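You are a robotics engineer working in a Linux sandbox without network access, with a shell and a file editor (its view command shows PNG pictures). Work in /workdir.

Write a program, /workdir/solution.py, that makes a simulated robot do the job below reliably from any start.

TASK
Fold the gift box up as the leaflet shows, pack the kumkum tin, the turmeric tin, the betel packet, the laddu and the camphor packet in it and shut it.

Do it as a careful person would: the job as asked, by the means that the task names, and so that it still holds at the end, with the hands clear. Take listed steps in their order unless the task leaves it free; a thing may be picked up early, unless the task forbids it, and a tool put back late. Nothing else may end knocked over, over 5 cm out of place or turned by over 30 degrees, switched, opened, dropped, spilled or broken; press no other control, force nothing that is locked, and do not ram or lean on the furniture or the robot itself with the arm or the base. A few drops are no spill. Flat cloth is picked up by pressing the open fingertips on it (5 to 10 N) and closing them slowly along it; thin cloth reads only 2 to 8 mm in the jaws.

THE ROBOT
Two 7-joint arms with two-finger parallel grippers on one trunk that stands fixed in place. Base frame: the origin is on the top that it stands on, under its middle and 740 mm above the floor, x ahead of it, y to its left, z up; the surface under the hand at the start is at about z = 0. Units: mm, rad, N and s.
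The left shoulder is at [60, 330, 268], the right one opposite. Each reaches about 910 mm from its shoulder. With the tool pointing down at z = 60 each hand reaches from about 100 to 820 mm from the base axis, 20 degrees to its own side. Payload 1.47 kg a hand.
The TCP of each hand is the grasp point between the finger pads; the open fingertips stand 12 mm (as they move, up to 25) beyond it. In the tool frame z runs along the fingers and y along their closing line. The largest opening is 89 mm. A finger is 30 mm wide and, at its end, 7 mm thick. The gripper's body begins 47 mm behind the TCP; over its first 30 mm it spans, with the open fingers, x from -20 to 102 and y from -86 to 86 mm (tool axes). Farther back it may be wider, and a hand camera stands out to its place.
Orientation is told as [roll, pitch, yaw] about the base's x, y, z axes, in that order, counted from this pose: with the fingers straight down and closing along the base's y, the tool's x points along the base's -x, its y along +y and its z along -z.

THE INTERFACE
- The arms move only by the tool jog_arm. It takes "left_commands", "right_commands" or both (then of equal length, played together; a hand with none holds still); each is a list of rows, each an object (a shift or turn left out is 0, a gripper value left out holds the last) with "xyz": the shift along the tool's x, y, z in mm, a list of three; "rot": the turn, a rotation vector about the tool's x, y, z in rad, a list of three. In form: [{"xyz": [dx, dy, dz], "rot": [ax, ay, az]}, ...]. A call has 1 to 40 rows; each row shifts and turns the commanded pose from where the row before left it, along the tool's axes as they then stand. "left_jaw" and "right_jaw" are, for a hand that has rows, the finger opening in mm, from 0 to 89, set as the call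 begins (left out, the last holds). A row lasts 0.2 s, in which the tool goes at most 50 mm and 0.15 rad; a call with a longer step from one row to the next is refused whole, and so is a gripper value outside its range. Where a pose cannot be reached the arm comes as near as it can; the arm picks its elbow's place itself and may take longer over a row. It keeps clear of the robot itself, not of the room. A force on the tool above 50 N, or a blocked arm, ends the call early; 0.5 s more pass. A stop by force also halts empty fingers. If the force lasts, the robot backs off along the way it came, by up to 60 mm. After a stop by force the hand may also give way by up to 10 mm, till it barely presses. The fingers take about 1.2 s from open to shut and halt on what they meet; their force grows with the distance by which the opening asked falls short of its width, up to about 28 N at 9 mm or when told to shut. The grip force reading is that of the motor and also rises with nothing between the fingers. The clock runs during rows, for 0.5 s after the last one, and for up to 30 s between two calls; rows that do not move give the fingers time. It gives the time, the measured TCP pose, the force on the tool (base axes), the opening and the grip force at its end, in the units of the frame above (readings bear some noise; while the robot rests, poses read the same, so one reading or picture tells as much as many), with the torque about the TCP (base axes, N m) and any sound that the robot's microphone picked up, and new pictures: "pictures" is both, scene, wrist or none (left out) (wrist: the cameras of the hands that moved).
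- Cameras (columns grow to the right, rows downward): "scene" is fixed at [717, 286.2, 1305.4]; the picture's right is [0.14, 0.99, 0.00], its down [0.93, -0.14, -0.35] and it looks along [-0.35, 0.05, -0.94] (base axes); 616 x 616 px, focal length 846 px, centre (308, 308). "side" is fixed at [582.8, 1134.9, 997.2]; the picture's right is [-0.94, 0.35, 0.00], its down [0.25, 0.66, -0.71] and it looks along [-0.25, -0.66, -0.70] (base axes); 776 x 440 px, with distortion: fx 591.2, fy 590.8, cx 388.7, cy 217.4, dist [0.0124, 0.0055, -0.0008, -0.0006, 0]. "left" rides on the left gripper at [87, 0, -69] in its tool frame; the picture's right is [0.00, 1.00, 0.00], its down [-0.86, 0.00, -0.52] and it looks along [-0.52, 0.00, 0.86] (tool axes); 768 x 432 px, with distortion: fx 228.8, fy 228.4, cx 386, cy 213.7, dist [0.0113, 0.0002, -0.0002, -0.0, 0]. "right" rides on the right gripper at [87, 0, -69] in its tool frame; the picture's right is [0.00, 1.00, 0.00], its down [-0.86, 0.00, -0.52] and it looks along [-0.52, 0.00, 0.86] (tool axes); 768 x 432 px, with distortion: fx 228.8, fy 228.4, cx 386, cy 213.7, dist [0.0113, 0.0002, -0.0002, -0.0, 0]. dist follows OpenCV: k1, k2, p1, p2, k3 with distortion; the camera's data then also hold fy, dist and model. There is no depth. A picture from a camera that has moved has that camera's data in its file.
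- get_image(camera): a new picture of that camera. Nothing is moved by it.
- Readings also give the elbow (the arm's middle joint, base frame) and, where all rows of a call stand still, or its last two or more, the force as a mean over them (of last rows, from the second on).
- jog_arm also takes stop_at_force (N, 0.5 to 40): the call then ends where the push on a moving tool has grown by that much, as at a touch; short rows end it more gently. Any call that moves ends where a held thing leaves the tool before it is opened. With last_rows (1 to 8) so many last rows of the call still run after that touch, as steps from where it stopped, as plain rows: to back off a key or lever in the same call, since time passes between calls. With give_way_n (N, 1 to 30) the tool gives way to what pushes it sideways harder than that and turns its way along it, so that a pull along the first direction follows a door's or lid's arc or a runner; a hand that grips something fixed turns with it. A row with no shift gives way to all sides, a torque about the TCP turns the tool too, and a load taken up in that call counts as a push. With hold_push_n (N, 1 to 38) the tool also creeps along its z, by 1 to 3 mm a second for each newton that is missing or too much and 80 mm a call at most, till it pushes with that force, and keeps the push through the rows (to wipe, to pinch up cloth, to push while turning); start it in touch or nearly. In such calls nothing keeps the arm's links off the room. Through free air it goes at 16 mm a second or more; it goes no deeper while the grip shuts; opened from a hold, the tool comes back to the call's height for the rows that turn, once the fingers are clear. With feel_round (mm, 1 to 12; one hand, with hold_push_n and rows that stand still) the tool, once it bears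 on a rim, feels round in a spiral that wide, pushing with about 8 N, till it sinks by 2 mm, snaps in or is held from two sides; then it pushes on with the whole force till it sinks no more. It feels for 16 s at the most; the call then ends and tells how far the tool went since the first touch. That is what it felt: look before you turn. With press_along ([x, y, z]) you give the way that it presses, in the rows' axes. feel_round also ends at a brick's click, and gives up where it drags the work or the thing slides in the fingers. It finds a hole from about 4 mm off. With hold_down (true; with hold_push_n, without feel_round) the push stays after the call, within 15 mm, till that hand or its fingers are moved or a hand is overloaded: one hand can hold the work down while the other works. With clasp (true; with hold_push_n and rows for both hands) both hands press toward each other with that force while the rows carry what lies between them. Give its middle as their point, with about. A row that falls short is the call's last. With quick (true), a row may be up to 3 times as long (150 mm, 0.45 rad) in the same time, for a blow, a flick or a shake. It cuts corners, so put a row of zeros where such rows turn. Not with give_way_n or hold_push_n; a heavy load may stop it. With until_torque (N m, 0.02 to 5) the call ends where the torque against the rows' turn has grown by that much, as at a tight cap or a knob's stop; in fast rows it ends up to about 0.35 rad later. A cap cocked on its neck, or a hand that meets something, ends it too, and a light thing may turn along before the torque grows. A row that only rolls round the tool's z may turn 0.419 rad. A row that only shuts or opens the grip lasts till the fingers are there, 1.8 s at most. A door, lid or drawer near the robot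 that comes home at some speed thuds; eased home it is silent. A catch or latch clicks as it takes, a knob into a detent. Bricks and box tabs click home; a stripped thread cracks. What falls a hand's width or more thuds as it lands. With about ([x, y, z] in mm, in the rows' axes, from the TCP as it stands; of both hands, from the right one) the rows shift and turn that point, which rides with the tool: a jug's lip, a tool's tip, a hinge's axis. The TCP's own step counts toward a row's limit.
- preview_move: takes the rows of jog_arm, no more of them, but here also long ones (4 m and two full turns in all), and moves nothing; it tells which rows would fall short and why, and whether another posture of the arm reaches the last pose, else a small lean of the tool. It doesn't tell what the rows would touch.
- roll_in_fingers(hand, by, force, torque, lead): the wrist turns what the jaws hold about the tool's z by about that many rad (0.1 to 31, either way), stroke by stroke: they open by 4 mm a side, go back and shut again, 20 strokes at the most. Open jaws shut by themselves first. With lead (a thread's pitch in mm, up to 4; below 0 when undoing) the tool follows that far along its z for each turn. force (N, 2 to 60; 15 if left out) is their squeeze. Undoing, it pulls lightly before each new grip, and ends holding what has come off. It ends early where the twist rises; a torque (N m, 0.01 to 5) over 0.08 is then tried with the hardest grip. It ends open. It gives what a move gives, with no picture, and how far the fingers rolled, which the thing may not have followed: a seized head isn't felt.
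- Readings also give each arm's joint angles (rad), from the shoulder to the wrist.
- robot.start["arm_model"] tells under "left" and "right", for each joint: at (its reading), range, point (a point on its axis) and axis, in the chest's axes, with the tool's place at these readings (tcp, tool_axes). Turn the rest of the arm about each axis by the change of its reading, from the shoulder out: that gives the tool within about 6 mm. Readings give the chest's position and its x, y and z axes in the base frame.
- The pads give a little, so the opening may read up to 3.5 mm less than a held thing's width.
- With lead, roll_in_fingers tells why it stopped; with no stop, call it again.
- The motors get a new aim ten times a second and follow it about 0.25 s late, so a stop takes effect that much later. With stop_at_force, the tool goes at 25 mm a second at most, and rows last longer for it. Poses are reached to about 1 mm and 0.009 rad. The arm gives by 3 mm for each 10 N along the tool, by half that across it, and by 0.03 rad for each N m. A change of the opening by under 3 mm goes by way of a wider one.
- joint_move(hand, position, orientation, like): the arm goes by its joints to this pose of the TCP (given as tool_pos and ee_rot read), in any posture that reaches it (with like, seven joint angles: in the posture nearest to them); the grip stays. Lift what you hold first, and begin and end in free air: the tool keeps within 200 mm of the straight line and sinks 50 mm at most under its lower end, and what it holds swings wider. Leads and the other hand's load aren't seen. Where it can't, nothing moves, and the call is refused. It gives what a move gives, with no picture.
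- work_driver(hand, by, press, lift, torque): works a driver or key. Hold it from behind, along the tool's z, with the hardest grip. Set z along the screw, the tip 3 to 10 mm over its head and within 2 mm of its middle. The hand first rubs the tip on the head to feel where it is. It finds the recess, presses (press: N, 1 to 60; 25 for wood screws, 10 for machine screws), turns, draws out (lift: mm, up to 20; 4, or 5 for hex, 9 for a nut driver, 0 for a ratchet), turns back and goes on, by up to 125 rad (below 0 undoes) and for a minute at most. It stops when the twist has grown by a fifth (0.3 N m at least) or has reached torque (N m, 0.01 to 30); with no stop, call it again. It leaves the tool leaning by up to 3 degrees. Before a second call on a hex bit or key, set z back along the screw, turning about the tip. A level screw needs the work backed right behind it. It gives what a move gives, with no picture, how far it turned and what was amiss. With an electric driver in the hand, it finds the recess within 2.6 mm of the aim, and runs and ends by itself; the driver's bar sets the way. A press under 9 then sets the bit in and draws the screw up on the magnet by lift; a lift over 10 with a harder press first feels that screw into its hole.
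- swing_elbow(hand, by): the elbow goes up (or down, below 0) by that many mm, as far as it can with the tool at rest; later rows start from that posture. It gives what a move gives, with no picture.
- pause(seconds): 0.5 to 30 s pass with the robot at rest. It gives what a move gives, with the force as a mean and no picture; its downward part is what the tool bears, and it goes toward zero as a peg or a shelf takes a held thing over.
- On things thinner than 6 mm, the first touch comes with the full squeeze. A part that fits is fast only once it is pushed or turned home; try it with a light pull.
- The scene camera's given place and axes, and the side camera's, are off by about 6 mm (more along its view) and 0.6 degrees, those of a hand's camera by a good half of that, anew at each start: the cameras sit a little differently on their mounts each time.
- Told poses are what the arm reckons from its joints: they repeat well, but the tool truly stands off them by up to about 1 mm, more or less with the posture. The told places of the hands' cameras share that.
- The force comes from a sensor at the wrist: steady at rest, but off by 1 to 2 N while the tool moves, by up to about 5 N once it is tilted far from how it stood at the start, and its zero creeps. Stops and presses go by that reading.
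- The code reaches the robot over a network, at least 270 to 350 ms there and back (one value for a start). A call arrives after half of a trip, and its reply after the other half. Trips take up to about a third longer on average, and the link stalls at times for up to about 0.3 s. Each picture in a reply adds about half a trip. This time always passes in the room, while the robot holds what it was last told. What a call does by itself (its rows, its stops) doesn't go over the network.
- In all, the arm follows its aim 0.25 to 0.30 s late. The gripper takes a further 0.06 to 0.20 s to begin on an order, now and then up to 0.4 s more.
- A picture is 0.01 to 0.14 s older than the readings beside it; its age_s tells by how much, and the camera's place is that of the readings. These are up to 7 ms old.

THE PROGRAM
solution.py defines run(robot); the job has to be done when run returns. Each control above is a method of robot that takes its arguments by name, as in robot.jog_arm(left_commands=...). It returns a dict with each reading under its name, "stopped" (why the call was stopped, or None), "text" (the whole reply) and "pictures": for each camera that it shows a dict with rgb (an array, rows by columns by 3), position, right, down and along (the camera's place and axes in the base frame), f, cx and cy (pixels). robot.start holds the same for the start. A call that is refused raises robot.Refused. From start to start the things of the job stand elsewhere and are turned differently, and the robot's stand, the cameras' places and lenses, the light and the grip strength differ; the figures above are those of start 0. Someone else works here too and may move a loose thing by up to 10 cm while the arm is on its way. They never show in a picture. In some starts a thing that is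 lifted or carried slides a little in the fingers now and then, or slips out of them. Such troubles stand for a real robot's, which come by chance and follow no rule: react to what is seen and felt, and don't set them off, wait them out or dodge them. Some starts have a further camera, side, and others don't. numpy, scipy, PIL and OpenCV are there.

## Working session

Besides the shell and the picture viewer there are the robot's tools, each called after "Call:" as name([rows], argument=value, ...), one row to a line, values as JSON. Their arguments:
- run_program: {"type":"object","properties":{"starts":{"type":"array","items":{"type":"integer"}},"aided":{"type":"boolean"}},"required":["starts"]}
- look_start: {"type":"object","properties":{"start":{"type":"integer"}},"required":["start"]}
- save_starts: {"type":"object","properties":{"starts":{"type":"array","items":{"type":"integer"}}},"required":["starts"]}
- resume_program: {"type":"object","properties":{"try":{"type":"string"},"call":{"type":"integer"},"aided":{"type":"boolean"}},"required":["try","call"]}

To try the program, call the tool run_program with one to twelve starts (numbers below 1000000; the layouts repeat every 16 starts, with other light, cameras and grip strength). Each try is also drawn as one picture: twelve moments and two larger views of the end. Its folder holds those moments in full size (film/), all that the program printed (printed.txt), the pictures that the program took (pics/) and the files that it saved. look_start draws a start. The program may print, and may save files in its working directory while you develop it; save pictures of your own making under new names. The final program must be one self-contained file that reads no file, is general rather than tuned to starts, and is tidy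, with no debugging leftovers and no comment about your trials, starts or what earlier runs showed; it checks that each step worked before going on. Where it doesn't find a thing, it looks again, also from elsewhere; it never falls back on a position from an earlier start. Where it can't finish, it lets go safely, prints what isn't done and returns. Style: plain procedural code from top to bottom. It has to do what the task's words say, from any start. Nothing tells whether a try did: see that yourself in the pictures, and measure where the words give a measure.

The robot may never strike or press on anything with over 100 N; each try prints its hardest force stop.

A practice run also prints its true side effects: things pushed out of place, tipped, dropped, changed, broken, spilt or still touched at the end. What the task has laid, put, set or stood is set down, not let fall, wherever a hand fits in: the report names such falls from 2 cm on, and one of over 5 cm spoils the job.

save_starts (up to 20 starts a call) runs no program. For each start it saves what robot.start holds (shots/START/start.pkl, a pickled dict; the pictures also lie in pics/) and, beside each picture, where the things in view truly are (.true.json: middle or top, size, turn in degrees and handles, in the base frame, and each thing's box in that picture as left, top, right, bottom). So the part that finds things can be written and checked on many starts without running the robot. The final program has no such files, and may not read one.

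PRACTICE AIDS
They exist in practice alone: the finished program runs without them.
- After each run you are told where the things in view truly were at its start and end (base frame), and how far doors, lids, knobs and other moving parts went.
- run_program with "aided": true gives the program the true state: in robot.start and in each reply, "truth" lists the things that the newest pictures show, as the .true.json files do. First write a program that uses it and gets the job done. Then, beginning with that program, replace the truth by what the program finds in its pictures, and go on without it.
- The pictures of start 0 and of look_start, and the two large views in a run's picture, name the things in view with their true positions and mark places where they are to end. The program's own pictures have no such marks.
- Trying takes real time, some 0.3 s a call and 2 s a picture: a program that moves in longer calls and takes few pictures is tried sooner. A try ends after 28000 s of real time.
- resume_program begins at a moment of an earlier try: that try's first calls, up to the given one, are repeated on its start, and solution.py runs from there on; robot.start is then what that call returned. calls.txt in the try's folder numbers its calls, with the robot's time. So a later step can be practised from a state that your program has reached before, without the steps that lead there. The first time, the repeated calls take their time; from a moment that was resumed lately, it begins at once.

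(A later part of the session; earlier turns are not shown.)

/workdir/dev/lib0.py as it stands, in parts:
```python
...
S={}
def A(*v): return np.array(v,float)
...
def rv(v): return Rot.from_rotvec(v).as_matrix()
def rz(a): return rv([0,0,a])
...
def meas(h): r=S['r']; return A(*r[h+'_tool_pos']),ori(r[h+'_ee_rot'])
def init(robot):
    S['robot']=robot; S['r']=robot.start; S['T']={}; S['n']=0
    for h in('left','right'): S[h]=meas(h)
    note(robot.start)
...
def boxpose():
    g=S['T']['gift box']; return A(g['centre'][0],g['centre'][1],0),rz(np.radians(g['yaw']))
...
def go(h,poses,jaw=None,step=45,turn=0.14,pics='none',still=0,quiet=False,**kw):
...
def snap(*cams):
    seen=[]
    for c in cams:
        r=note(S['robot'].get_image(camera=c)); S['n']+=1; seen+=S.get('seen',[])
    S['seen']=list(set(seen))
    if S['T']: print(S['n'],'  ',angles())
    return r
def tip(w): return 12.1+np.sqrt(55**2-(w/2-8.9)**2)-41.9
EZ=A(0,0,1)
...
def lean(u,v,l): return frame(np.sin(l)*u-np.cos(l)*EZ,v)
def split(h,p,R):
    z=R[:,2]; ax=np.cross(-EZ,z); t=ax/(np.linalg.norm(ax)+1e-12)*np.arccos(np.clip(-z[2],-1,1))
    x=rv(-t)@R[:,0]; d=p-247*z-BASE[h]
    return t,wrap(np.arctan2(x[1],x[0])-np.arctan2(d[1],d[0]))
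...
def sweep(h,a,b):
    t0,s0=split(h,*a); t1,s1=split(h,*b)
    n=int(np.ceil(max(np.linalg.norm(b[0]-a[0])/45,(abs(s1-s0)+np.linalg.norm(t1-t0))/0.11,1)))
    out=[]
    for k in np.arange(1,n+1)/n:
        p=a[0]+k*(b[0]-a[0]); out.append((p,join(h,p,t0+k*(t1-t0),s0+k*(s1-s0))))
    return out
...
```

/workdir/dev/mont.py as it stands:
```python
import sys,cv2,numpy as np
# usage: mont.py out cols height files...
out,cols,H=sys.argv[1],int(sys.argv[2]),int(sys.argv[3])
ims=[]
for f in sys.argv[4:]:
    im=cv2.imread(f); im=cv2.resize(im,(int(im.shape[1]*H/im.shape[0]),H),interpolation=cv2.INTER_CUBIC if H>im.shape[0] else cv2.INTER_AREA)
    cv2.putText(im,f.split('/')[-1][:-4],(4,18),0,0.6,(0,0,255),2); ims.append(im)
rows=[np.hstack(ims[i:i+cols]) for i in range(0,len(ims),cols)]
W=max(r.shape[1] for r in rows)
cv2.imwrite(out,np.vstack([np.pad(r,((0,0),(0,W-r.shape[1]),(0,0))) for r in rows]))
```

Call:
resume_program(try="018_start6", call=16, aided=true)

```text
start 6: the program ran to its end; ended at 59 s after 16 calls; force stops 0; side effects: gift box right side is still touched; picture: runs/020_start6/film.png
truly, at the start (base frame, mm): gift box middle [587.0, 462.0, 2.0], turned -127.0 degrees; kumkum tin middle [439.0, 122.0, 19.0], turned 19.0 degrees; gift box inside top [588.0, 461.0, 3.0], turned -127.0 degrees; turmeric tin middle [507.0, 169.0, 19.0], turned 23.0 degrees; betel packet middle [360.0, 256.0, 19.0], turned 31.0 degrees; laddu middle [435.0, 211.0, 24.0], turned 27.0 degrees; camphor packet middle [434.0, 302.0, 19.0], turned 35.0 degrees; gift box right front ear middle [439.0, 415.0, 2.0], turned to -0.0 degrees (shut 90.0, open 0.0); gift box inner wall middle [470.0, 551.0, 2.0], turned to -0.0 degrees (shut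 90.0, open 0.0); gift box wall top middle [492.0, 534.0, 2.0], turned to -0.0 degrees (shut 90.0, open 0.0); gift box front wall middle [515.0, 516.0, 2.0], turned to -0.0 degrees (shut 90.0, open 0.0); gift box right side middle [510.0, 361.0, 2.0], turned to 0.0 degrees (shut 90.0, open 0.0); gift box left front ear middle [592.0, 618.0, 2.0], turned to -0.0 degrees (shut 90.0, open 0.0); gift box leaflet middle [459.0, 803.0, 133.0], turned 36.0 degrees; purple felt board middle [435.0, 211.0, 5.0], turned 29.0 degrees; gift box right back ear middle [582.0, 307.0, 2.0], turned to 0.0 degrees (shut 90.0, open 0.0)
truly, at the end (base frame, mm): gift box middle [611.0, 496.0, 2.0], turned -127.0 degrees; kumkum tin middle [439.0, 122.0, 19.0], turned 19.0 degrees; gift box inside top [612.0, 495.0, 3.0], turned -127.0 degrees; turmeric tin middle [507.0, 169.0, 19.0], turned 23.0 degrees; betel packet middle [360.0, 256.0, 19.0], turned 31.0 degrees; laddu middle [435.0, 211.0, 24.0], turned 27.0 degrees; camphor packet middle [434.0, 302.0, 19.0], turned 35.0 degrees; gift box right side middle [537.0, 398.0, 16.0], turned to 34.0 degrees (shut 90.0, open 0.0); gift box right back ear middle [609.0, 344.0, 16.0], turned to 0.0 degrees (shut 90.0, open 0.0); gift box right front ear middle [465.0, 452.0, 16.0], turned to 0.0 degrees (shut 90.0, open 0.0); gift box back wall middle [683.0, 442.0, 2.0], turned to 0.0 degrees (shut 90.0, open 0.0); gift box front wall middle [539.0, 550.0, 2.0], turned to 0.2 degrees (shut 90.0, open 0.0); gift box right lid wing middle [683.0, 297.0, 2.0], turned to 0.0 degrees (shut 90.0, open 0.0); gift box wall top middle [516.0, 567.0, 2.0], turned to -0.0 degrees (shut 90.0, open 0.0); purple felt board middle [435.0, 211.0, 5.0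], turned 29.0 degrees; gift box inner wall middle [494.0, 584.0, 2.0], turned to -0.0 degrees (shut 90.0, open 0.0)
truly, parts that move: gift box right front ear turns from 90 (shut) to 0 (open) degrees: -0 at the start, -0 to -0 on the way, 0 at the end; gift box inner wall turns from 90 (shut) to 0 (open) degrees: -0 at the start, -0 to -0 on the way, -0 at the end; gift box wall top turns from 90 (shut) to 0 (open) degrees: -0 at the start, -0 to -0 on the way, -0 at the end; gift box front wall turns from 90 (shut) to 0 (open) degrees: -0 at the start, -0 to 0.2 on the way, 0.2 at the end; gift box right side turns from 90 (shut) to 0 (open) degrees: 0 at the start, 0 to 35.3 on the way, 34 at the end; gift box left front ear turns from 90 (shut) to 0 (open) degrees: -0 at the start, -0 to -0 on the way, -0 at the end; gift box right back ear turns from 90 (shut) to 0 (open) degrees: 0 at the start, 0 to 0 on the way, 0 at the end; gift box back wall turns from 90 (shut) to 0 (open) degrees: 0 at the start, 0 to 0.1 on the way, 0 at the end
press tipmid 8.5 1.4 lean -0.5 w 90.1 gf 2.4 F -1.1 8.2 M -0.14  [587.0, 463.0, 2.0] 0 9.5
pinch tipmid 7.3 2.0 lean -1.2 w 78.4 gf 13.1 F 5.3 15.8 M -0.52  [591.0, 465.0, 2.0] 0 10.3
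l10 tipmid 5.1 8.8 lean 8.8 w 78.0 gf 11.8 F 2.9 14.2 M -0.47  [591.0, 465.0, 2.0] 0 26.1
l16 tipmid 4.4 12.6 lean 14.8 w 74.1 gf 10.0 F 4.3 13.4 M -0.43  [591.0, 465.0, 2.0] 0 35.3
l22 tipmid 2.8 10.8 lean 21.4 w 67.9 gf 3.7 F 2.3 7.8 M -0.10  [596.0, 472.0, 1.0] 0 32.1
l28 tipmid -2.2 13.5 lean 28.0 w 65.1 gf 0.0 F 0.7 1.7 M 0.02 stopped in row 2 (left hand): the held thing left the tool;  [601.0, 480.0, 2.0] 0 13.8
7 left t 44.6 err [-0.4  1.1 -0.4] rerr 0.004 pos [518.9 375.3  61.7] F [0.2, 0.4, 0.0] w 88.9 stop  []
free tipmid 10.3 49.5 lean 0.2 w 88.9 gf 0.0 F -0.4 0.0 M 0.07  [601.0, 480.0, 2.0] 0 13.8
open tipmid 23.9 40.5 lean -0.1 w 64.0 gf 0.0 F 0.1 0.0 M -0.02  [601.0, 480.0, 2.0] 0 13.8
down tipmid 23.8 6.7 lean -0.1 w 64.0 gf 0.0 F -0.5 -0.1 M 0.07  [601.0, 480.0, 2.0] 0 13.8
close tipmid 23.8 8.5 lean -1.0 w 23.0 gf 23.6 F 5.6 13.6 M -0.32  [609.0, 490.0, 2.0] 0 14.3
z8 tipmid 19.3 13.1 lean -0.9 w 16.4 gf 23.6 F 3.6 9.2 M -0.25  [613.0, 496.0, 2.0] 0 19.3
z12 tipmid 19.2 14.8 lean -0.6 w 14.8 gf 19.5 F 2.1 5.2 M -0.21  [613.0, 496.0, 2.0] 0 21.8
z16 tipmid 18.9 18.8 lean -0.6 w 12.1 gf 27.7 F 2.3 6.2 M -0.24  [613.0, 497.0, 2.0] 0 26.3
z20 tipmid 18.5 22.2 lean -0.7 w 10.5 gf 27.9 F -0.9 3.0 M -0.21  [613.0, 497.0, 2.0] 0 30.7
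z24 tipmid 19.2 24.7 lean -0.5 w 9.4 gf 28.2 F -0.9 1.2 M -0.22  [611.0, 496.0, 2.0] 0 33.9
16    box [611.0, 496.0, 2.0] yaw -127.0 tilt 0 | bw=0 fw=0 iw=-0 rbe=0 rfe=0 rlw=0 rs=34 wt=-0
```

```bash
cd /workdir; ls runs/020_start6/pics/*left.png; python3 dev/mont.py /tmp/m.png 2 432 $(ls runs/020_start6/pics/*left.png | sed -n '3,5p;8,9p;13p')
```

```text
runs/020_start6/pics/023_left.png
runs/020_start6/pics/025_left.png
runs/020_start6/pics/027_left.png
runs/020_start6/pics/028_left.png
runs/020_start6/pics/029_left.png
runs/020_start6/pics/030_left.png
runs/020_start6/pics/032_left.png
runs/020_start6/pics/034_left.png
runs/020_start6/pics/035_left.png
runs/020_start6/pics/037_left.png
runs/020_start6/pics/038_left.png
runs/020_start6/pics/039_left.png
runs/020_start6/pics/041_left.png
runs/020_start6/pics/042_left.png
```

View /tmp/m.png

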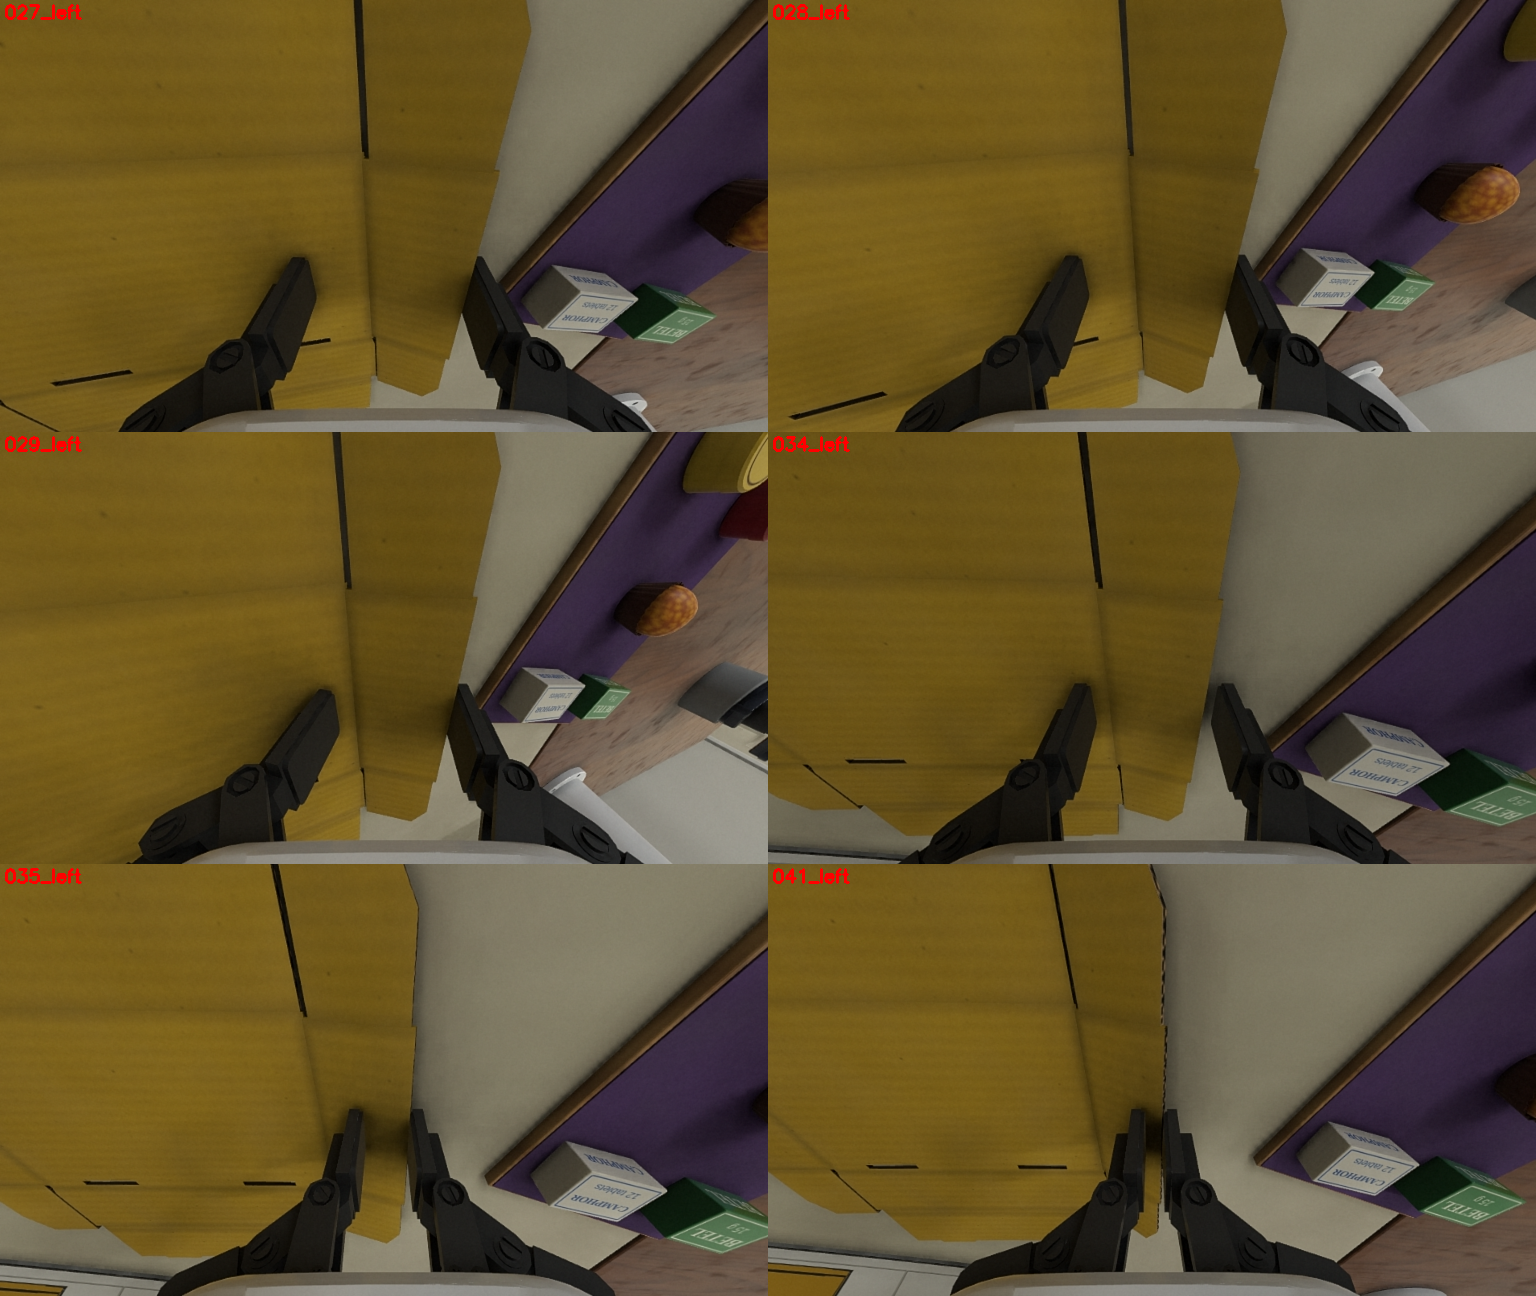

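```bash
cd /workdir; cat >> dev/lib0.py <<'EOF'
class Hinge:
    def __init__(s,h,o,u,v,name): s.h,s.o,s.u,s.v,s.name=h,o,u,v,name
    def M(s,x,z,l,w):
        R=lean(s.u,s.v,np.radians(l)); return s.o+s.u*x+EZ*z-tip(w)*R[:,2],R
    def P(s,x,z,l,w,k=7):
        p,R=s.M(x,z,l,w); l=np.radians(l)
        return p+(w/2+k)*(np.cos(l)*s.u+np.sin(l)*EZ),R
    def rep(s,t):
        h,u,o=s.h,s.u,s.o
        r=S['r']; m,M=meas(h); w=r[h+'_grip_width']; n=M[:,1]*np.sign(M[:,1]@u)
        k=m+tip(w)*M[:,2]-o; F=A(*r[h+'_contact_force']); g=S['T'].get('gift box',{})
        print(S['n'],t,'tipmid %.1f %.1f'%(k@u,k[2]),'lean %.1f'%np.degrees(np.arcsin(n[2])),'w',w,'gf',r[h+'_gripper_force'],'F %.1f %.1f'%(F@u,F[2]),'M %.2f'%(A(*r[h+'_moment'])@np.cross(u,EZ)),(r['stopped'] or '')[14:60],g.get('centre'),g.get('tilt'),[S['T'].get('gift box '+q,{}).get('now') for q in s.name.split(',')],[l for l in r['text'].split('\n') if 'sound' in l or 'heard' in l])
    def do(s,t,poses,**kw):
        kw.setdefault('pics','wrist'); r=go(s.h,poses,quiet=True,**kw); s.rep(t); return r
    def w(s): return S['r'][s.h+'_grip_width']
EOF
cat > dev/e13.py <<'EOF'
def run(robot):
    init(robot)
    h='left'
    c,B=A(587,462,0),rz(np.radians(-127))
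    u=B@A(1,0,0); v=B@A(0,1,0); o=c+u*101.6
    if v@(o-A(60,330,0))<0: v=-v
    H=Hinge(h,o,u,v,'right side')
    x0=51.4+4-96
    H.do('press',[H.P(x0,-9,1,89)],still=1,pics='none')
    H.do('pinch',[H.P(x0,-9,1,89)],jaw=0,still=2)
    for l in (8,14,20,26,32):
        H.do('l%d'%l,[H.P(x0+2,-12,l,H.w())],turn=0.08)
    H.do('free',[H.P(x0+2,20,20,89),H.P(x0,50,0,89)],jaw=89)
    c,B=boxpose(); H.o=c+u*101.6
    H.do('open',[H.M(24,40,0,62)],jaw=64,still=2,pics='none')
    H.do('down',[H.M(24,3,0,62)],still=1)
    H.do('close',[H.M(24,0,0,62)],jaw=0,still=2)
    for x,z in ((22,8),(18,14),(12,20),(6,26),(0,28)):
        H.do('z%d'%z,[H.M(x,z,0,H.w())],still=1)
    snap('scene')
EOF
cat dev/lib0.py dev/e13.py > solution.py
```

```text
(no output)
```

Call:
resume_program(try="017_start6", call=3, aided=true)

```text
start 6: the program ran to its end; ended at 39 s after 17 calls; force stops 0; side effects: gift box right side is still touched; picture: runs/021_start6/film.png
truly, at the start (base frame, mm): gift box middle [587.0, 462.0, 2.0], turned -127.0 degrees; kumkum tin middle [439.0, 122.0, 19.0], turned 19.0 degrees; gift box inside top [588.0, 461.0, 3.0], turned -127.0 degrees; turmeric tin middle [507.0, 169.0, 19.0], turned 23.0 degrees; betel packet middle [360.0, 256.0, 19.0], turned 31.0 degrees; laddu middle [435.0, 211.0, 24.0], turned 27.0 degrees; camphor packet middle [434.0, 302.0, 19.0], turned 35.0 degrees; gift box right front ear middle [439.0, 415.0, 2.0], turned to -0.0 degrees (shut 90.0, open 0.0); gift box inner wall middle [470.0, 551.0, 2.0], turned to -0.0 degrees (shut 90.0, open 0.0); gift box wall top middle [492.0, 534.0, 2.0], turned to -0.0 degrees (shut 90.0, open 0.0); gift box front wall middle [515.0, 516.0, 2.0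], turned to -0.0 degrees (shut 90.0, open 0.0); gift box right side middle [510.0, 361.0, 2.0], turned to 0.0 degrees (shut 90.0, open 0.0); gift box left front ear middle [592.0, 618.0, 2.0], turned to -0.0 degrees (shut 90.0, open 0.0); gift box leaflet middle [459.0, 803.0, 133.0], turned 36.0 degrees; purple felt board middle [435.0, 211.0, 5.0], turned 29.0 degrees; gift box right back ear middle [582.0, 307.0, 2.0], turned to 0.0 degrees (shut 90.0, open 0.0)
truly, at the end (base frame, mm): gift box middle [620.0, 509.0, 4.0], turned -127.0 degrees; kumkum tin middle [439.0, 122.0, 19.0], turned 19.0 degrees; gift box inside top [622.0, 508.0, 5.0], turned -127.0 degrees; turmeric tin middle [507.0, 169.0, 19.0], turned 23.0 degrees; betel packet middle [360.0, 256.0, 19.0], turned 31.0 degrees; laddu middle [435.0, 211.0, 24.0], turned 27.0 degrees; camphor packet middle [434.0, 302.0, 19.0], turned 35.0 degrees; gift box right side middle [546.0, 410.0, 19.0], turned to 28.2 degrees (shut 90.0, open 0.0); gift box right back ear middle [617.0, 356.0, 19.0], turned to 0.0 degrees (shut 90.0, open 0.0); gift box right front ear middle [474.0, 464.0, 19.0], turned to -0.0 degrees (shut 90.0, open 0.0); gift box back wall middle [692.0, 455.0, 4.0], turned to 0.2 degrees (shut 90.0, open 0.0); gift box front wall middle [548.0, 563.0, 4.0], turned to 0.1 degrees (shut 90.0, open 0.0); gift box right lid wing middle [692.0, 310.0, 7.0], turned to 0.1 degrees (shut 90.0, open 0.0); gift box wall top middle [525.0, 580.0, 4.0], turned to 0.0 degrees (shut 90.0, open 0.0); gift box inner wall middle [503.0, 597.0, 4.0], turned to 0.0 degrees (shut 90.0, open 0.0); purple felt board middle [435.0, 211.0, 5.0], turned 29.0 degrees
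truly, parts that move: gift box right front ear turns from 90 (shut) to 0 (open) degrees: -0 at the start, -0 to -0 on the way, -0 at the end; gift box inner wall turns from 90 (shut) to 0 (open) degrees: -0 at the start, -0 to -0 on the way, 0 at the end; gift box wall top turns from 90 (shut) to 0 (open) degrees: -0 at the start, -0 to -0 on the way, 0 at the end; gift box front wall turns from 90 (shut) to 0 (open) degrees: -0 at the start, -0 to 0.2 on the way, 0.1 at the end; gift box right side turns from 90 (shut) to 0 (open) degrees: 0 at the start, 0 to 28.2 on the way, 28.2 at the end; gift box left front ear turns from 90 (shut) to 0 (open) degrees: -0 at the start, -0 to -0 on the way, -0 at the end; gift box right back ear turns from 90 (shut) to 0 (open) degrees: 0 at the start, 0 to 0 on the way, 0 at the end; gift box back wall turns from 90 (shut) to 0 (open) degrees: -0 at the start, -0 to 0.2 on the way, 0.2 at the end
1 press tipmid 6.2 0.9 lean -0.2 w 90.5 gf 2.3 F -1.3 13.5 M -0.21  [587.0, 462.0, 2.0] 0 [0.1] []
2 pinch tipmid 8.0 1.8 lean -1.3 w 82.3 gf 25.5 F 5.4 23.8 M -0.96  [588.0, 462.0, 2.0] 0 [0.6] []
3 l8 tipmid 7.4 6.9 lean 5.5 w 80.3 gf 25.3 F 8.5 26.7 M -0.91  [589.0, 463.0, 2.0] 0 [11.9] []
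4 l14 tipmid 5.4 11.2 lean 11.9 w 79.2 gf 22.0 F 8.4 25.4 M -0.74  [589.0, 463.0, 2.0] 0 [22.1] []
5 l20 tipmid 2.8 0.0 lean 18.4 w 26.1 gf 1.8 F -1.4 1.3 M 0.06  2 (left hand): the held thing left the tool;  [579.0, 455.0, 2.0] 0 [5.4] []
6 l26 tipmid -17.3 3.7 lean 26.6 w 0.0 gf 23.2 F 7.3 18.6 M 0.26  [598.0, 475.0, 2.0] 0 [5.1] []
7 l32 tipmid -26.7 3.7 lean 33.0 w 0.0 gf 22.7 F 11.2 28.9 M 0.54  [605.0, 481.0, 2.0] 0 [5.2] []
8 free tipmid 12.0 49.2 lean -0.2 w 88.9 gf 0.1 F -0.3 0.2 M 0.04  [598.0, 477.0, 2.0] 0 [5.2] []
9 open tipmid 24.9 39.0 lean -0.2 w 63.6 gf 0.1 F -0.2 0.1 M 0.03  [598.0, 477.0, 2.0] 0 [5.2] []
10 down tipmid 25.3 3.0 lean -0.3 w 64.0 gf 0.4 F -0.4 1.3 M -0.04  [598.0, 477.0, 2.0] 0 [5.2] []
11 close tipmid 26.0 4.1 lean -1.0 w 37.8 gf 22.7 F 7.1 18.2 M -0.41  [601.0, 481.0, 2.0] 0 [6.5] []
12 z8 tipmid 23.9 10.1 lean -0.4 w 17.9 gf 21.8 F 3.1 7.8 M -0.24  [607.0, 490.0, 2.0] 0 [14.2] []
13 z14 tipmid 19.7 14.6 lean -0.5 w 11.7 gf 25.1 F 1.3 4.6 M -0.22  [610.0, 495.0, 2.0] 0 [19.4] []
14 z20 tipmid 12.8 19.5 lean -0.6 w 9.4 gf 26.4 F -1.0 1.7 M -0.16  [614.0, 500.0, 2.0] 0 [25.5] []
15 z26 tipmid 6.9 24.8 lean -0.4 w 8.6 gf 23.2 F 0.4 0.3 M -0.15  [617.0, 505.0, 3.0] 1 [28.1] []
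16 z28 tipmid 1.5 27.3 lean -0.4 w 8.2 gf 23.2 F -0.3 0.3 M -0.18  [620.0, 509.0, 4.0] 1 [28.2] []
17    box [620.0, 509.0, 4.0] yaw -127.0 tilt 1 | bw=0 fw=0 iw=0 rbe=0 rfe=-0 rlw=0 rs=28 wt=0
```

```bash
cd /workdir; cat > dev/e14.py <<'EOF'
def about(pose,o,axis,a):
    Q=rv(axis*np.radians(a)); return o+Q@(pose[0]-o),Q@pose[1]
def run(robot):
    init(robot)
    h='left'
    c,B=A(587,462,0),rz(np.radians(-127))
    u=B@A(1,0,0); v=B@A(0,1,0); o=c+u*101.6
    if v@(o-A(60,330,0))<0: v=-v
    H=Hinge(h,o,u,v,'right side')
    ax=np.cross(u,EZ)
    H.do('open',[H.M(30,30,-3.5,52)],jaw=52,still=3,pics='none')
    H.do('press',[H.M(30,-5,-3,52)],still=1,step=15)
    H.do('pinch',[H.M(30,-5,-3,52)],jaw=0,still=2)
    for z in (0,4,8,12):
        H.do('z%d'%z,[H.M(30,z,-3,H.w())],still=0)
    c,B=boxpose(); H.o=c+u*101.6
    p0=S[h]
    for l in (10,20,30,40):
        H.do('l%d'%l,[about(p0,H.o+1.5*EZ,ax,l)],turn=0.1)
    c,B=boxpose(); H.o=c+u*101.6
    H.do('open',[],jaw=70,still=4)
    H.do('free',[H.M(20,70,0,62)])
    c,B=boxpose(); H.o=c+u*101.6
    th=np.radians(S['T']['gift box right side']['now'])
    H.do('down',[H.M(20,5,0,62)],still=1)
    H.do('close',[H.M(20,5,0,62)],jaw=0,still=2)
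    for x,z in ((15,12),(8,20),(0,26)):
        H.do('z%d'%z,[H.M(x,z,0,H.w())],still=1)
    snap('scene')
EOF
cat dev/lib0.py dev/e14.py > solution.py
```

```text
(no output)
```

Call:
resume_program(try="017_start6", call=2, aided=true)

```text
start 6: the program ran to its end; ended at 40 s after 19 calls; force stops 0; side effects: none; picture: runs/022_start6/film.png
truly, at the start (base frame, mm): gift box middle [587.0, 462.0, 2.0], turned -127.0 degrees; kumkum tin middle [439.0, 122.0, 19.0], turned 19.0 degrees; gift box inside top [588.0, 461.0, 3.0], turned -127.0 degrees; turmeric tin middle [507.0, 169.0, 19.0], turned 23.0 degrees; betel packet middle [360.0, 256.0, 19.0], turned 31.0 degrees; laddu middle [435.0, 211.0, 24.0], turned 27.0 degrees; camphor packet middle [434.0, 302.0, 19.0], turned 35.0 degrees; gift box right front ear middle [439.0, 415.0, 2.0], turned to -0.0 degrees (shut 90.0, open 0.0); gift box inner wall middle [470.0, 551.0, 2.0], turned to -0.0 degrees (shut 90.0, open 0.0); gift box wall top middle [492.0, 534.0, 2.0], turned to -0.0 degrees (shut 90.0, open 0.0); gift box front wall middle [515.0, 516.0, 2.0], turned to -0.0 degrees (shut 90.0, open 0.0); gift box right side middle [510.0, 361.0, 2.0], turned to 0.0 degrees (shut 90.0, open 0.0); gift box left front ear middle [592.0, 618.0, 2.0], turned to -0.0 degrees (shut 90.0, open 0.0); gift box leaflet middle [459.0, 803.0, 133.0], turned 36.0 degrees; purple felt board middle [435.0, 211.0, 5.0], turned 29.0 degrees; gift box right back ear middle [582.0, 307.0, 2.0], turned to 0.0 degrees (shut 90.0, open 0.0)
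truly, at the end (base frame, mm): gift box middle [602.0, 476.0, 2.0], turned -127.0 degrees; kumkum tin middle [439.0, 122.0, 19.0], turned 19.0 degrees; gift box inside top [603.0, 475.0, 3.0], turned -127.0 degrees; turmeric tin middle [507.0, 169.0, 19.0], turned 23.0 degrees; betel packet middle [360.0, 256.0, 19.0], turned 31.0 degrees; laddu middle [435.0, 211.0, 24.0], turned 27.0 degrees; camphor packet middle [434.0, 302.0, 19.0], turned 35.0 degrees; gift box right side middle [524.0, 375.0, 2.0], turned to -0.0 degrees (shut 90.0, open 0.0); gift box right back ear middle [595.0, 321.0, 2.0], turned to 0.2 degrees (shut 90.0, open 0.0); gift box right front ear middle [453.0, 430.0, 2.0], turned to 0.6 degrees (shut 90.0, open 0.0); gift box back wall middle [673.0, 421.0, 2.0], turned to 0.0 degrees (shut 90.0, open 0.0); gift box front wall middle [531.0, 531.0, 2.0], turned to 0.2 degrees (shut 90.0, open 0.0); gift box wall top middle [508.0, 548.0, 2.0], turned to -0.0 degrees (shut 90.0, open 0.0); gift box right lid wing middle [672.0, 276.0, 2.0], turned to 0.1 degrees (shut 90.0, open 0.0); gift box inner wall middle [485.0, 565.0, 2.0], turned to -0.0 degrees (shut 90.0, open 0.0); gift box lid middle [740.0, 370.0, 2.0], turned to -0.0 degrees (shut 90.0, open 0.0)
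truly, parts that move: gift box right front ear turns from 90 (shut) to 0 (open) degrees: -0 at the start, -0 to 0.6 on the way, 0.6 at the end; gift box inner wall turns from 90 (shut) to 0 (open) degrees: -0 at the start, -0 to -0 on the way, -0 at the end; gift box wall top turns from 90 (shut) to 0 (open) degrees: -0 at the start, -0 to -0 on the way, -0 at the end; gift box front wall turns from 90 (shut) to 0 (open) degrees: -0 at the start, -0 to 0.3 on the way, 0.2 at the end; gift box right side turns from 90 (shut) to 0 (open) degrees: 0 at the start, -0.1 to 0 on the way, -0 at the end; gift box left front ear turns from 90 (shut) to 0 (open) degrees: -0 at the start, -0 to -0 on the way, -0 at the end; gift box right back ear turns from 90 (shut) to 0 (open) degrees: 0 at the start, 0 to 0.2 on the way, 0.2 at the end; gift box back wall turns from 90 (shut) to 0 (open) degrees: -0 at the start, -0 to -0 on the way, 0 at the end
1 open tipmid 30.8 30.5 lean -3.8 w 51.9 gf 0.0 F -0.1 -0.1 M 0.01  [587.0, 462.0, 2.0] 0 [0.0] []
2 press tipmid 30.2 1.9 lean -2.9 w 53.0 gf 3.4 F 2.4 14.2 M 0.43  [587.0, 462.0, 2.0] 0 [0.0] []
3 pinch tipmid 30.7 3.5 lean -3.5 w 0.0 gf 20.9 F 0.1 0.8 M 0.00  3 (left hand): the held thing left the tool;  [600.0, 473.0, 2.0] 0 [-0.0] []
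4 z0 tipmid 29.7 3.2 lean -3.3 w 0.0 gf 20.5 F 0.9 4.4 M 0.04  [600.0, 473.0, 2.0] 0 [-0.0] []
5 z4 tipmid 30.4 3.9 lean -3.0 w 0.0 gf 20.2 F -0.4 -0.2 M 0.04  [600.0, 474.0, 2.0] 0 [-0.1] []
6 z8 tipmid 30.1 7.7 lean -3.1 w 0.0 gf 20.2 F -0.2 -0.2 M 0.03  [600.0, 474.0, 2.0] 0 [-0.1] []
7 z12 tipmid 30.1 12.2 lean -3.0 w 0.0 gf 19.8 F -0.3 -0.2 M 0.05  [600.0, 474.0, 2.0] 0 [-0.1] []
8 l10 tipmid 45.3 19.3 lean 6.9 w 0.0 gf 20.6 F -0.2 -0.4 M 0.03  [600.0, 474.0, 2.0] 0 [-0.1] []
9 l20 tipmid 41.4 27.1 lean 17.1 w 0.0 gf 20.4 F -0.7 -0.1 M 0.10  [600.0, 474.0, 2.0] 0 [-0.1] []
10 l30 tipmid 36.1 34.8 lean 27.0 w 0.0 gf 20.3 F -0.2 -0.2 M 0.06  [600.0, 474.0, 2.0] 0 [-0.1] []
11 l40 tipmid 29.9 39.9 lean 37.0 w 0.0 gf 20.8 F -0.3 0.0 M 0.03  [600.0, 474.0, 2.0] 0 [-0.1] []
12 open tipmid 26.1 44.8 lean 37.0 w 70.6 gf 0.1 F -0.1 0.5 M -0.02  [600.0, 474.0, 2.0] 0 [-0.1] []
13 free tipmid 19.6 72.3 lean -0.1 w 70.6 gf 0.1 F -0.5 0.2 M 0.07  [600.0, 474.0, 2.0] 0 [-0.1] []
14 down tipmid 19.8 6.9 lean 0.0 w 70.6 gf 0.1 F -0.2 0.0 M 0.04  [600.0, 474.0, 2.0] 0 [-0.1] []
15 close tipmid 19.9 2.9 lean -0.1 w 0.0 gf 21.7 F 0.3 4.0 M 0.05  [602.0, 476.0, 2.0] 0 [-0.0] []
16 z12 tipmid 16.3 9.4 lean 0.0 w 0.0 gf 21.0 F -0.2 -0.1 M 0.03  2 (left hand): the held thing left the tool;  [602.0, 476.0, 2.0] 0 [-0.0] []
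17 z20 tipmid 7.5 21.0 lean -0.1 w 0.0 gf 21.3 F -0.4 -0.1 M 0.06  [602.0, 476.0, 2.0] 0 [-0.0] []
18 z26 tipmid -0.6 26.5 lean -0.1 w 0.0 gf 22.1 F 0.1 -0.3 M -0.02  [602.0, 476.0, 2.0] 0 [-0.0] []
19    box [602.0, 476.0, 2.0] yaw -127.0 tilt 0 | bw=0 fw=0 iw=-0 l=-0 rbe=0 rfe=1 rlw=0 rs=-0 wt=-0
```

```bash
cd /workdir; cat >> dev/lib0.py <<'EOF'
def about(pose,o,axis,a):
    Q=rv(axis*np.radians(a)); return o+Q@(pose[0]-o),Q@pose[1]
EOF
cat > dev/e15.py <<'EOF'
def run(robot):
    init(robot)
    h='left'
    c,B=A(587,462,0),rz(np.radians(-127))
    u=B@A(1,0,0); v=B@A(0,1,0); o=c+u*101.6
    if v@(o-A(60,330,0))<0: v=-v
    H=Hinge(h,o,u,v,'right side')
    ax=np.cross(u,EZ)
    x0=51.4+4-96
    H.do('press',[H.P(x0,-5,0.3,89)],still=1,step=10,pics='none')
    H.do('pinch',[H.P(x0,-5,0.3,84)],jaw=74,still=3)
    H.do('l',[H.P(x0+1,-6,8,80),H.P(x0+2,-6,15,79)],turn=0.08)
    H.do('l',[H.P(x0+2,-6,17,77)],jaw=70,turn=0.08,still=5)
    H.do('free',[H.P(x0+2,0,17,89)],jaw=89,still=2)
    c,B=boxpose(); H.o=c+u*101.6
    H.do('open',[H.M(26,25,5,60)],jaw=60,still=1)
    H.do('press',[H.M(26,-5,0,60)],still=1,step=15)
    H.do('pinch',[H.M(26,-3,0,52)],jaw=0,still=2)
    for z in (4,10,16):
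        H.do('z%d'%z,[H.M(26,z,0,H.w())],still=0)
    c,B=boxpose(); H.o=c+u*101.6
    p0=S[h]
    for l in (10,20,30,40):
        H.do('l%d'%l,[about(p0,H.o+1.5*EZ,ax,l)],turn=0.1)
    H.do('open',[],jaw=70,still=4)
    H.do('free',[H.M(20,70,0,62)])
    c,B=boxpose(); H.o=c+u*101.6
    H.do('down',[H.M(20,5,0,62)],still=1)
    H.do('close',[H.M(20,5,0,62)],jaw=0,still=2)
    for x,z in ((15,12),(8,20),(0,26)):
        H.do('z%d'%z,[H.M(x,z,0,H.w())],still=1)
    snap('scene')
EOF
cat dev/lib0.py dev/e15.py > solution.py
```

```text
(no output)
```

Call:
resume_program(try="017_start6", call=2, aided=true)

```text
start 6: the program ran to its end; ended at 51 s after 23 calls; force stops 0; side effects: gift box right side is still touched; picture: runs/023_start6/film.png
truly, at the start (base frame, mm): gift box middle [587.0, 462.0, 2.0], turned -127.0 degrees; kumkum tin middle [439.0, 122.0, 19.0], turned 19.0 degrees; gift box inside top [588.0, 461.0, 3.0], turned -127.0 degrees; turmeric tin middle [507.0, 169.0, 19.0], turned 23.0 degrees; betel packet middle [360.0, 256.0, 19.0], turned 31.0 degrees; laddu middle [435.0, 211.0, 24.0], turned 27.0 degrees; camphor packet middle [434.0, 302.0, 19.0], turned 35.0 degrees; gift box right front ear middle [439.0, 415.0, 2.0], turned to -0.0 degrees (shut 90.0, open 0.0); gift box inner wall middle [470.0, 551.0, 2.0], turned to -0.0 degrees (shut 90.0, open 0.0); gift box wall top middle [492.0, 534.0, 2.0], turned to -0.0 degrees (shut 90.0, open 0.0); gift box front wall middle [515.0, 516.0, 2.0], turned to -0.0 degrees (shut 90.0, open 0.0); gift box right side middle [510.0, 361.0, 2.0], turned to 0.0 degrees (shut 90.0, open 0.0); gift box left front ear middle [592.0, 618.0, 2.0], turned to -0.0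 degrees (shut 90.0, open 0.0); gift box leaflet middle [459.0, 803.0, 133.0], turned 36.0 degrees; purple felt board middle [435.0, 211.0, 5.0], turned 29.0 degrees; gift box right back ear middle [582.0, 307.0, 2.0], turned to 0.0 degrees (shut 90.0, open 0.0)
truly, at the end (base frame, mm): gift box middle [595.0, 474.0, 5.0], turned -127.0 degrees; kumkum tin middle [439.0, 122.0, 19.0], turned 19.0 degrees; gift box inside top [597.0, 473.0, 6.0], turned -127.0 degrees; turmeric tin middle [507.0, 169.0, 19.0], turned 23.0 degrees; betel packet middle [360.0, 256.0, 19.0], turned 31.0 degrees; laddu middle [435.0, 211.0, 24.0], turned 27.0 degrees; camphor packet middle [434.0, 302.0, 19.0], turned 35.0 degrees; gift box right side middle [534.0, 393.0, 33.0], turned to 88.3 degrees (shut 90.0, open 0.0); gift box right back ear middle [605.0, 339.0, 32.0], turned to 0.0 degrees (shut 90.0, open 0.0); gift box right front ear middle [462.0, 448.0, 33.0], turned to -0.0 degrees (shut 90.0, open 0.0); gift box back wall middle [667.0, 420.0, 4.0], turned to 0.3 degrees (shut 90.0, open 0.0); gift box front wall middle [524.0, 529.0, 5.0], turned to 0.2 degrees (shut 90.0, open 0.0); gift box wall top middle [501.0, 546.0, 5.0], turned to -0.0 degrees (shut 90.0, open 0.0); gift box right lid wing middle [667.0, 275.0, 7.0], turned to 0.1 degrees (shut 90.0, open 0.0); gift box inner wall middle [478.0, 563.0, 6.0], turned to -0.0 degrees (shut 90.0, open 0.0); gift box lid middle [734.0, 369.0, 5.0], turned to 0.0 degrees (shut 90.0, open 0.0)
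truly, parts that move: gift box right front ear turns from 90 (shut) to 0 (open) degrees: -0 at the start, -0 to -0 on the way, -0 at the end; gift box inner wall turns from 90 (shut) to 0 (open) degrees: -0 at the start, -0 to -0 on the way, -0 at the end; gift box wall top turns from 90 (shut) to 0 (open) degrees: -0 at the start, -0 to -0 on the way, -0 at the end; gift box front wall turns from 90 (shut) to 0 (open) degrees: -0 at the start, -0 to 0.5 on the way, 0.2 at the end; gift box right side turns from 90 (shut) to 0 (open) degrees: 0 at the start, 0 to 89.6 on the way, 88.3 at the end; gift box left front ear turns from 90 (shut) to 0 (open) degrees: -0 at the start, -0 to -0 on the way, -0 at the end; gift box right back ear turns from 90 (shut) to 0 (open) degrees: 0 at the start, 0 to 0 on the way, 0 at the end; gift box back wall turns from 90 (shut) to 0 (open) degrees: -0 at the start, -0 to 0.3 on the way, 0.3 at the end
1 press tipmid 7.4 1.3 lean -0.5 w 90.1 gf 2.1 F -1.9 9.5 M -0.14  [587.0, 462.0, 2.0] 0 [0.0] []
2 pinch tipmid 7.7 2.1 lean -1.2 w 78.0 gf 13.4 F 4.9 14.5 M -0.51  [591.0, 464.0, 2.0] 0 [0.8] []
3 l tipmid 4.2 12.3 lean 13.5 w 76.4 gf 8.6 F 0.9 10.2 M -0.46  [592.0, 465.0, 2.0] 0 [22.9] []
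4 l tipmid 1.0 11.2 lean 15.5 w 69.8 gf 0.1 F 0.6 2.0 M -0.08  5 (left hand): the held thing left the tool;  [590.0, 463.0, 2.0] 0 [5.7] []
5 free tipmid 9.0 16.7 lean 16.3 w 89.3 gf 1.0 F -1.8 4.1 M -0.16  [589.0, 462.0, 2.0] 0 [5.7] []
6 open tipmid 26.7 24.7 lean 5.1 w 60.1 gf 0.0 F -0.2 0.2 M 0.03  [588.0, 462.0, 2.0] 0 [5.7] []
7 press tipmid 21.8 0.9 lean -0.4 w 61.6 gf 2.7 F -3.5 10.4 M -0.21  [588.0, 462.0, 2.0] 0 [5.7] []
8 pinch tipmid 24.1 4.4 lean -1.1 w 35.5 gf 24.0 F 4.5 18.7 M -0.47  [594.0, 467.0, 2.0] 0 [9.4] []
9 z4 tipmid 26.0 8.9 lean -0.9 w 21.1 gf 25.3 F 3.8 11.8 M -0.32  [597.0, 471.0, 2.0] 0 [14.0] []
10 z10 tipmid 26.7 13.3 lean -0.6 w 14.8 gf 27.5 F 2.7 7.1 M -0.31  [598.0, 473.0, 2.0] 0 [19.2] []
11 z16 tipmid 26.6 16.7 lean -0.4 w 12.1 gf 20.1 F 0.9 2.3 M -0.17  [597.0, 473.0, 2.0] 0 [22.9] []
12 l10 tipmid 36.1 23.2 lean 9.6 w 11.7 gf 19.4 F 0.4 3.3 M -0.16  [597.0, 474.0, 2.0] 0 [32.4] []
13 l20 tipmid 32.8 29.8 lean 19.7 w 11.7 gf 17.9 F 0.6 3.9 M -0.20  [597.0, 474.0, 2.0] 0 [42.2] []
14 l30 tipmid 27.1 35.1 lean 29.9 w 11.3 gf 18.4 F 0.6 5.1 M -0.15  [597.0, 474.0, 2.0] 0 [52.2] []
15 l40 tipmid 21.9 39.7 lean 39.9 w 11.3 gf 16.9 F 1.5 6.3 M -0.09  [597.0, 473.0, 2.0] 0 [62.1] []
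16 open tipmid 16.9 45.3 lean 39.6 w 69.4 gf 0.1 F 0.1 0.2 M -0.01  [597.0, 474.0, 2.0] 0 [30.8] []
17 free tipmid 20.5 70.8 lean 0.3 w 69.4 gf 0.1 F 0.2 -0.1 M -0.03  [597.0, 474.0, 2.0] 0 [30.8] []
18 down tipmid 20.7 5.9 lean 0.4 w 69.4 gf 0.0 F -0.1 -0.1 M 0.00  [597.0, 474.0, 2.0] 0 [30.8] []
19 close tipmid 18.9 11.2 lean -0.9 w 28.1 gf 25.1 F 6.9 22.9 M -0.26  [599.0, 477.0, 2.0] 0 [42.8] []
20 z12 tipmid 10.4 19.8 lean -1.0 w 3.1 gf 18.2 F -4.2 10.7 M -0.26  [592.0, 466.0, 2.0] 0 [88.4] []
21 z20 tipmid 8.4 19.9 lean 0.0 w 3.1 gf 19.0 F 0.0 0.8 M -0.09  [590.0, 468.0, 2.0] 0 [89.6] []
22 z26 tipmid 0.1 25.3 lean 0.0 w 2.7 gf 19.2 F -0.1 0.0 M -0.13  [596.0, 474.0, 5.0] 1 [88.3] []
23    box [595.0, 474.0, 5.0] yaw -127.0 tilt 1 | bw=0 fw=0 iw=-0 l=0 rbe=0 rfe=-0 rlw=0 rs=88 wt=-0
```

```bash
cd /workdir; cat > dev/e16.py <<'EOF'
def run(robot):
    init(robot)
    h='left'
    snap('left')
    c,B=boxpose()
    u=B@A(1,0,0); v=B@A(0,1,0); o=c+u*101.6
    if v@(o-A(60,330,0))<0: v=-v
    H=Hinge(h,o,u,v,'right side,right front ear,right back ear')
    ax=np.cross(u,EZ)
    H.do('down',[H.M(0,18,0,3)])
    p0=S[h]
    for l in (20,35,40):
        H.do('l%d'%l,[about(p0,H.o+1.5*EZ,ax,l)],turn=0.14,still=20 if l==40 else 0)
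    H.do('back',[p0])
    H.do('lift',[H.M(0,120,0,3)],step=25)
    H.do('lift',[H.M(0,220,0,3)],step=25,pics='both')
    snap('side')
    B2=rz(0); c2=A(400,-40,0)
    u=B2@A(1,0,0); sg=np.sign(v@B@A(0,1,0)); v=B2@A(0,1,0)*sg
    H.o,H.u,H.v=c2+u*101.6,u,v
    print(split(h,*S[h]),split(h,*H.M(0,220,0,3)))
    H.do('carry',sweep(h,S[h],H.M(0,220,0,3)),pics='both',step=49,turn=0.148)
    H.do('down',[H.M(0,20,0,3)],step=25,pics='both')
    H.do('open',[],jaw=50,still=3)
    H.do('up',[H.M(0,200,0,3)],pics='both')
EOF
cat dev/lib0.py dev/e16.py > solution.py; tail -2 runs/023_start6/calls.txt
```

```text
24 49.7 s jog_arm
25 50.2 s get_image
```

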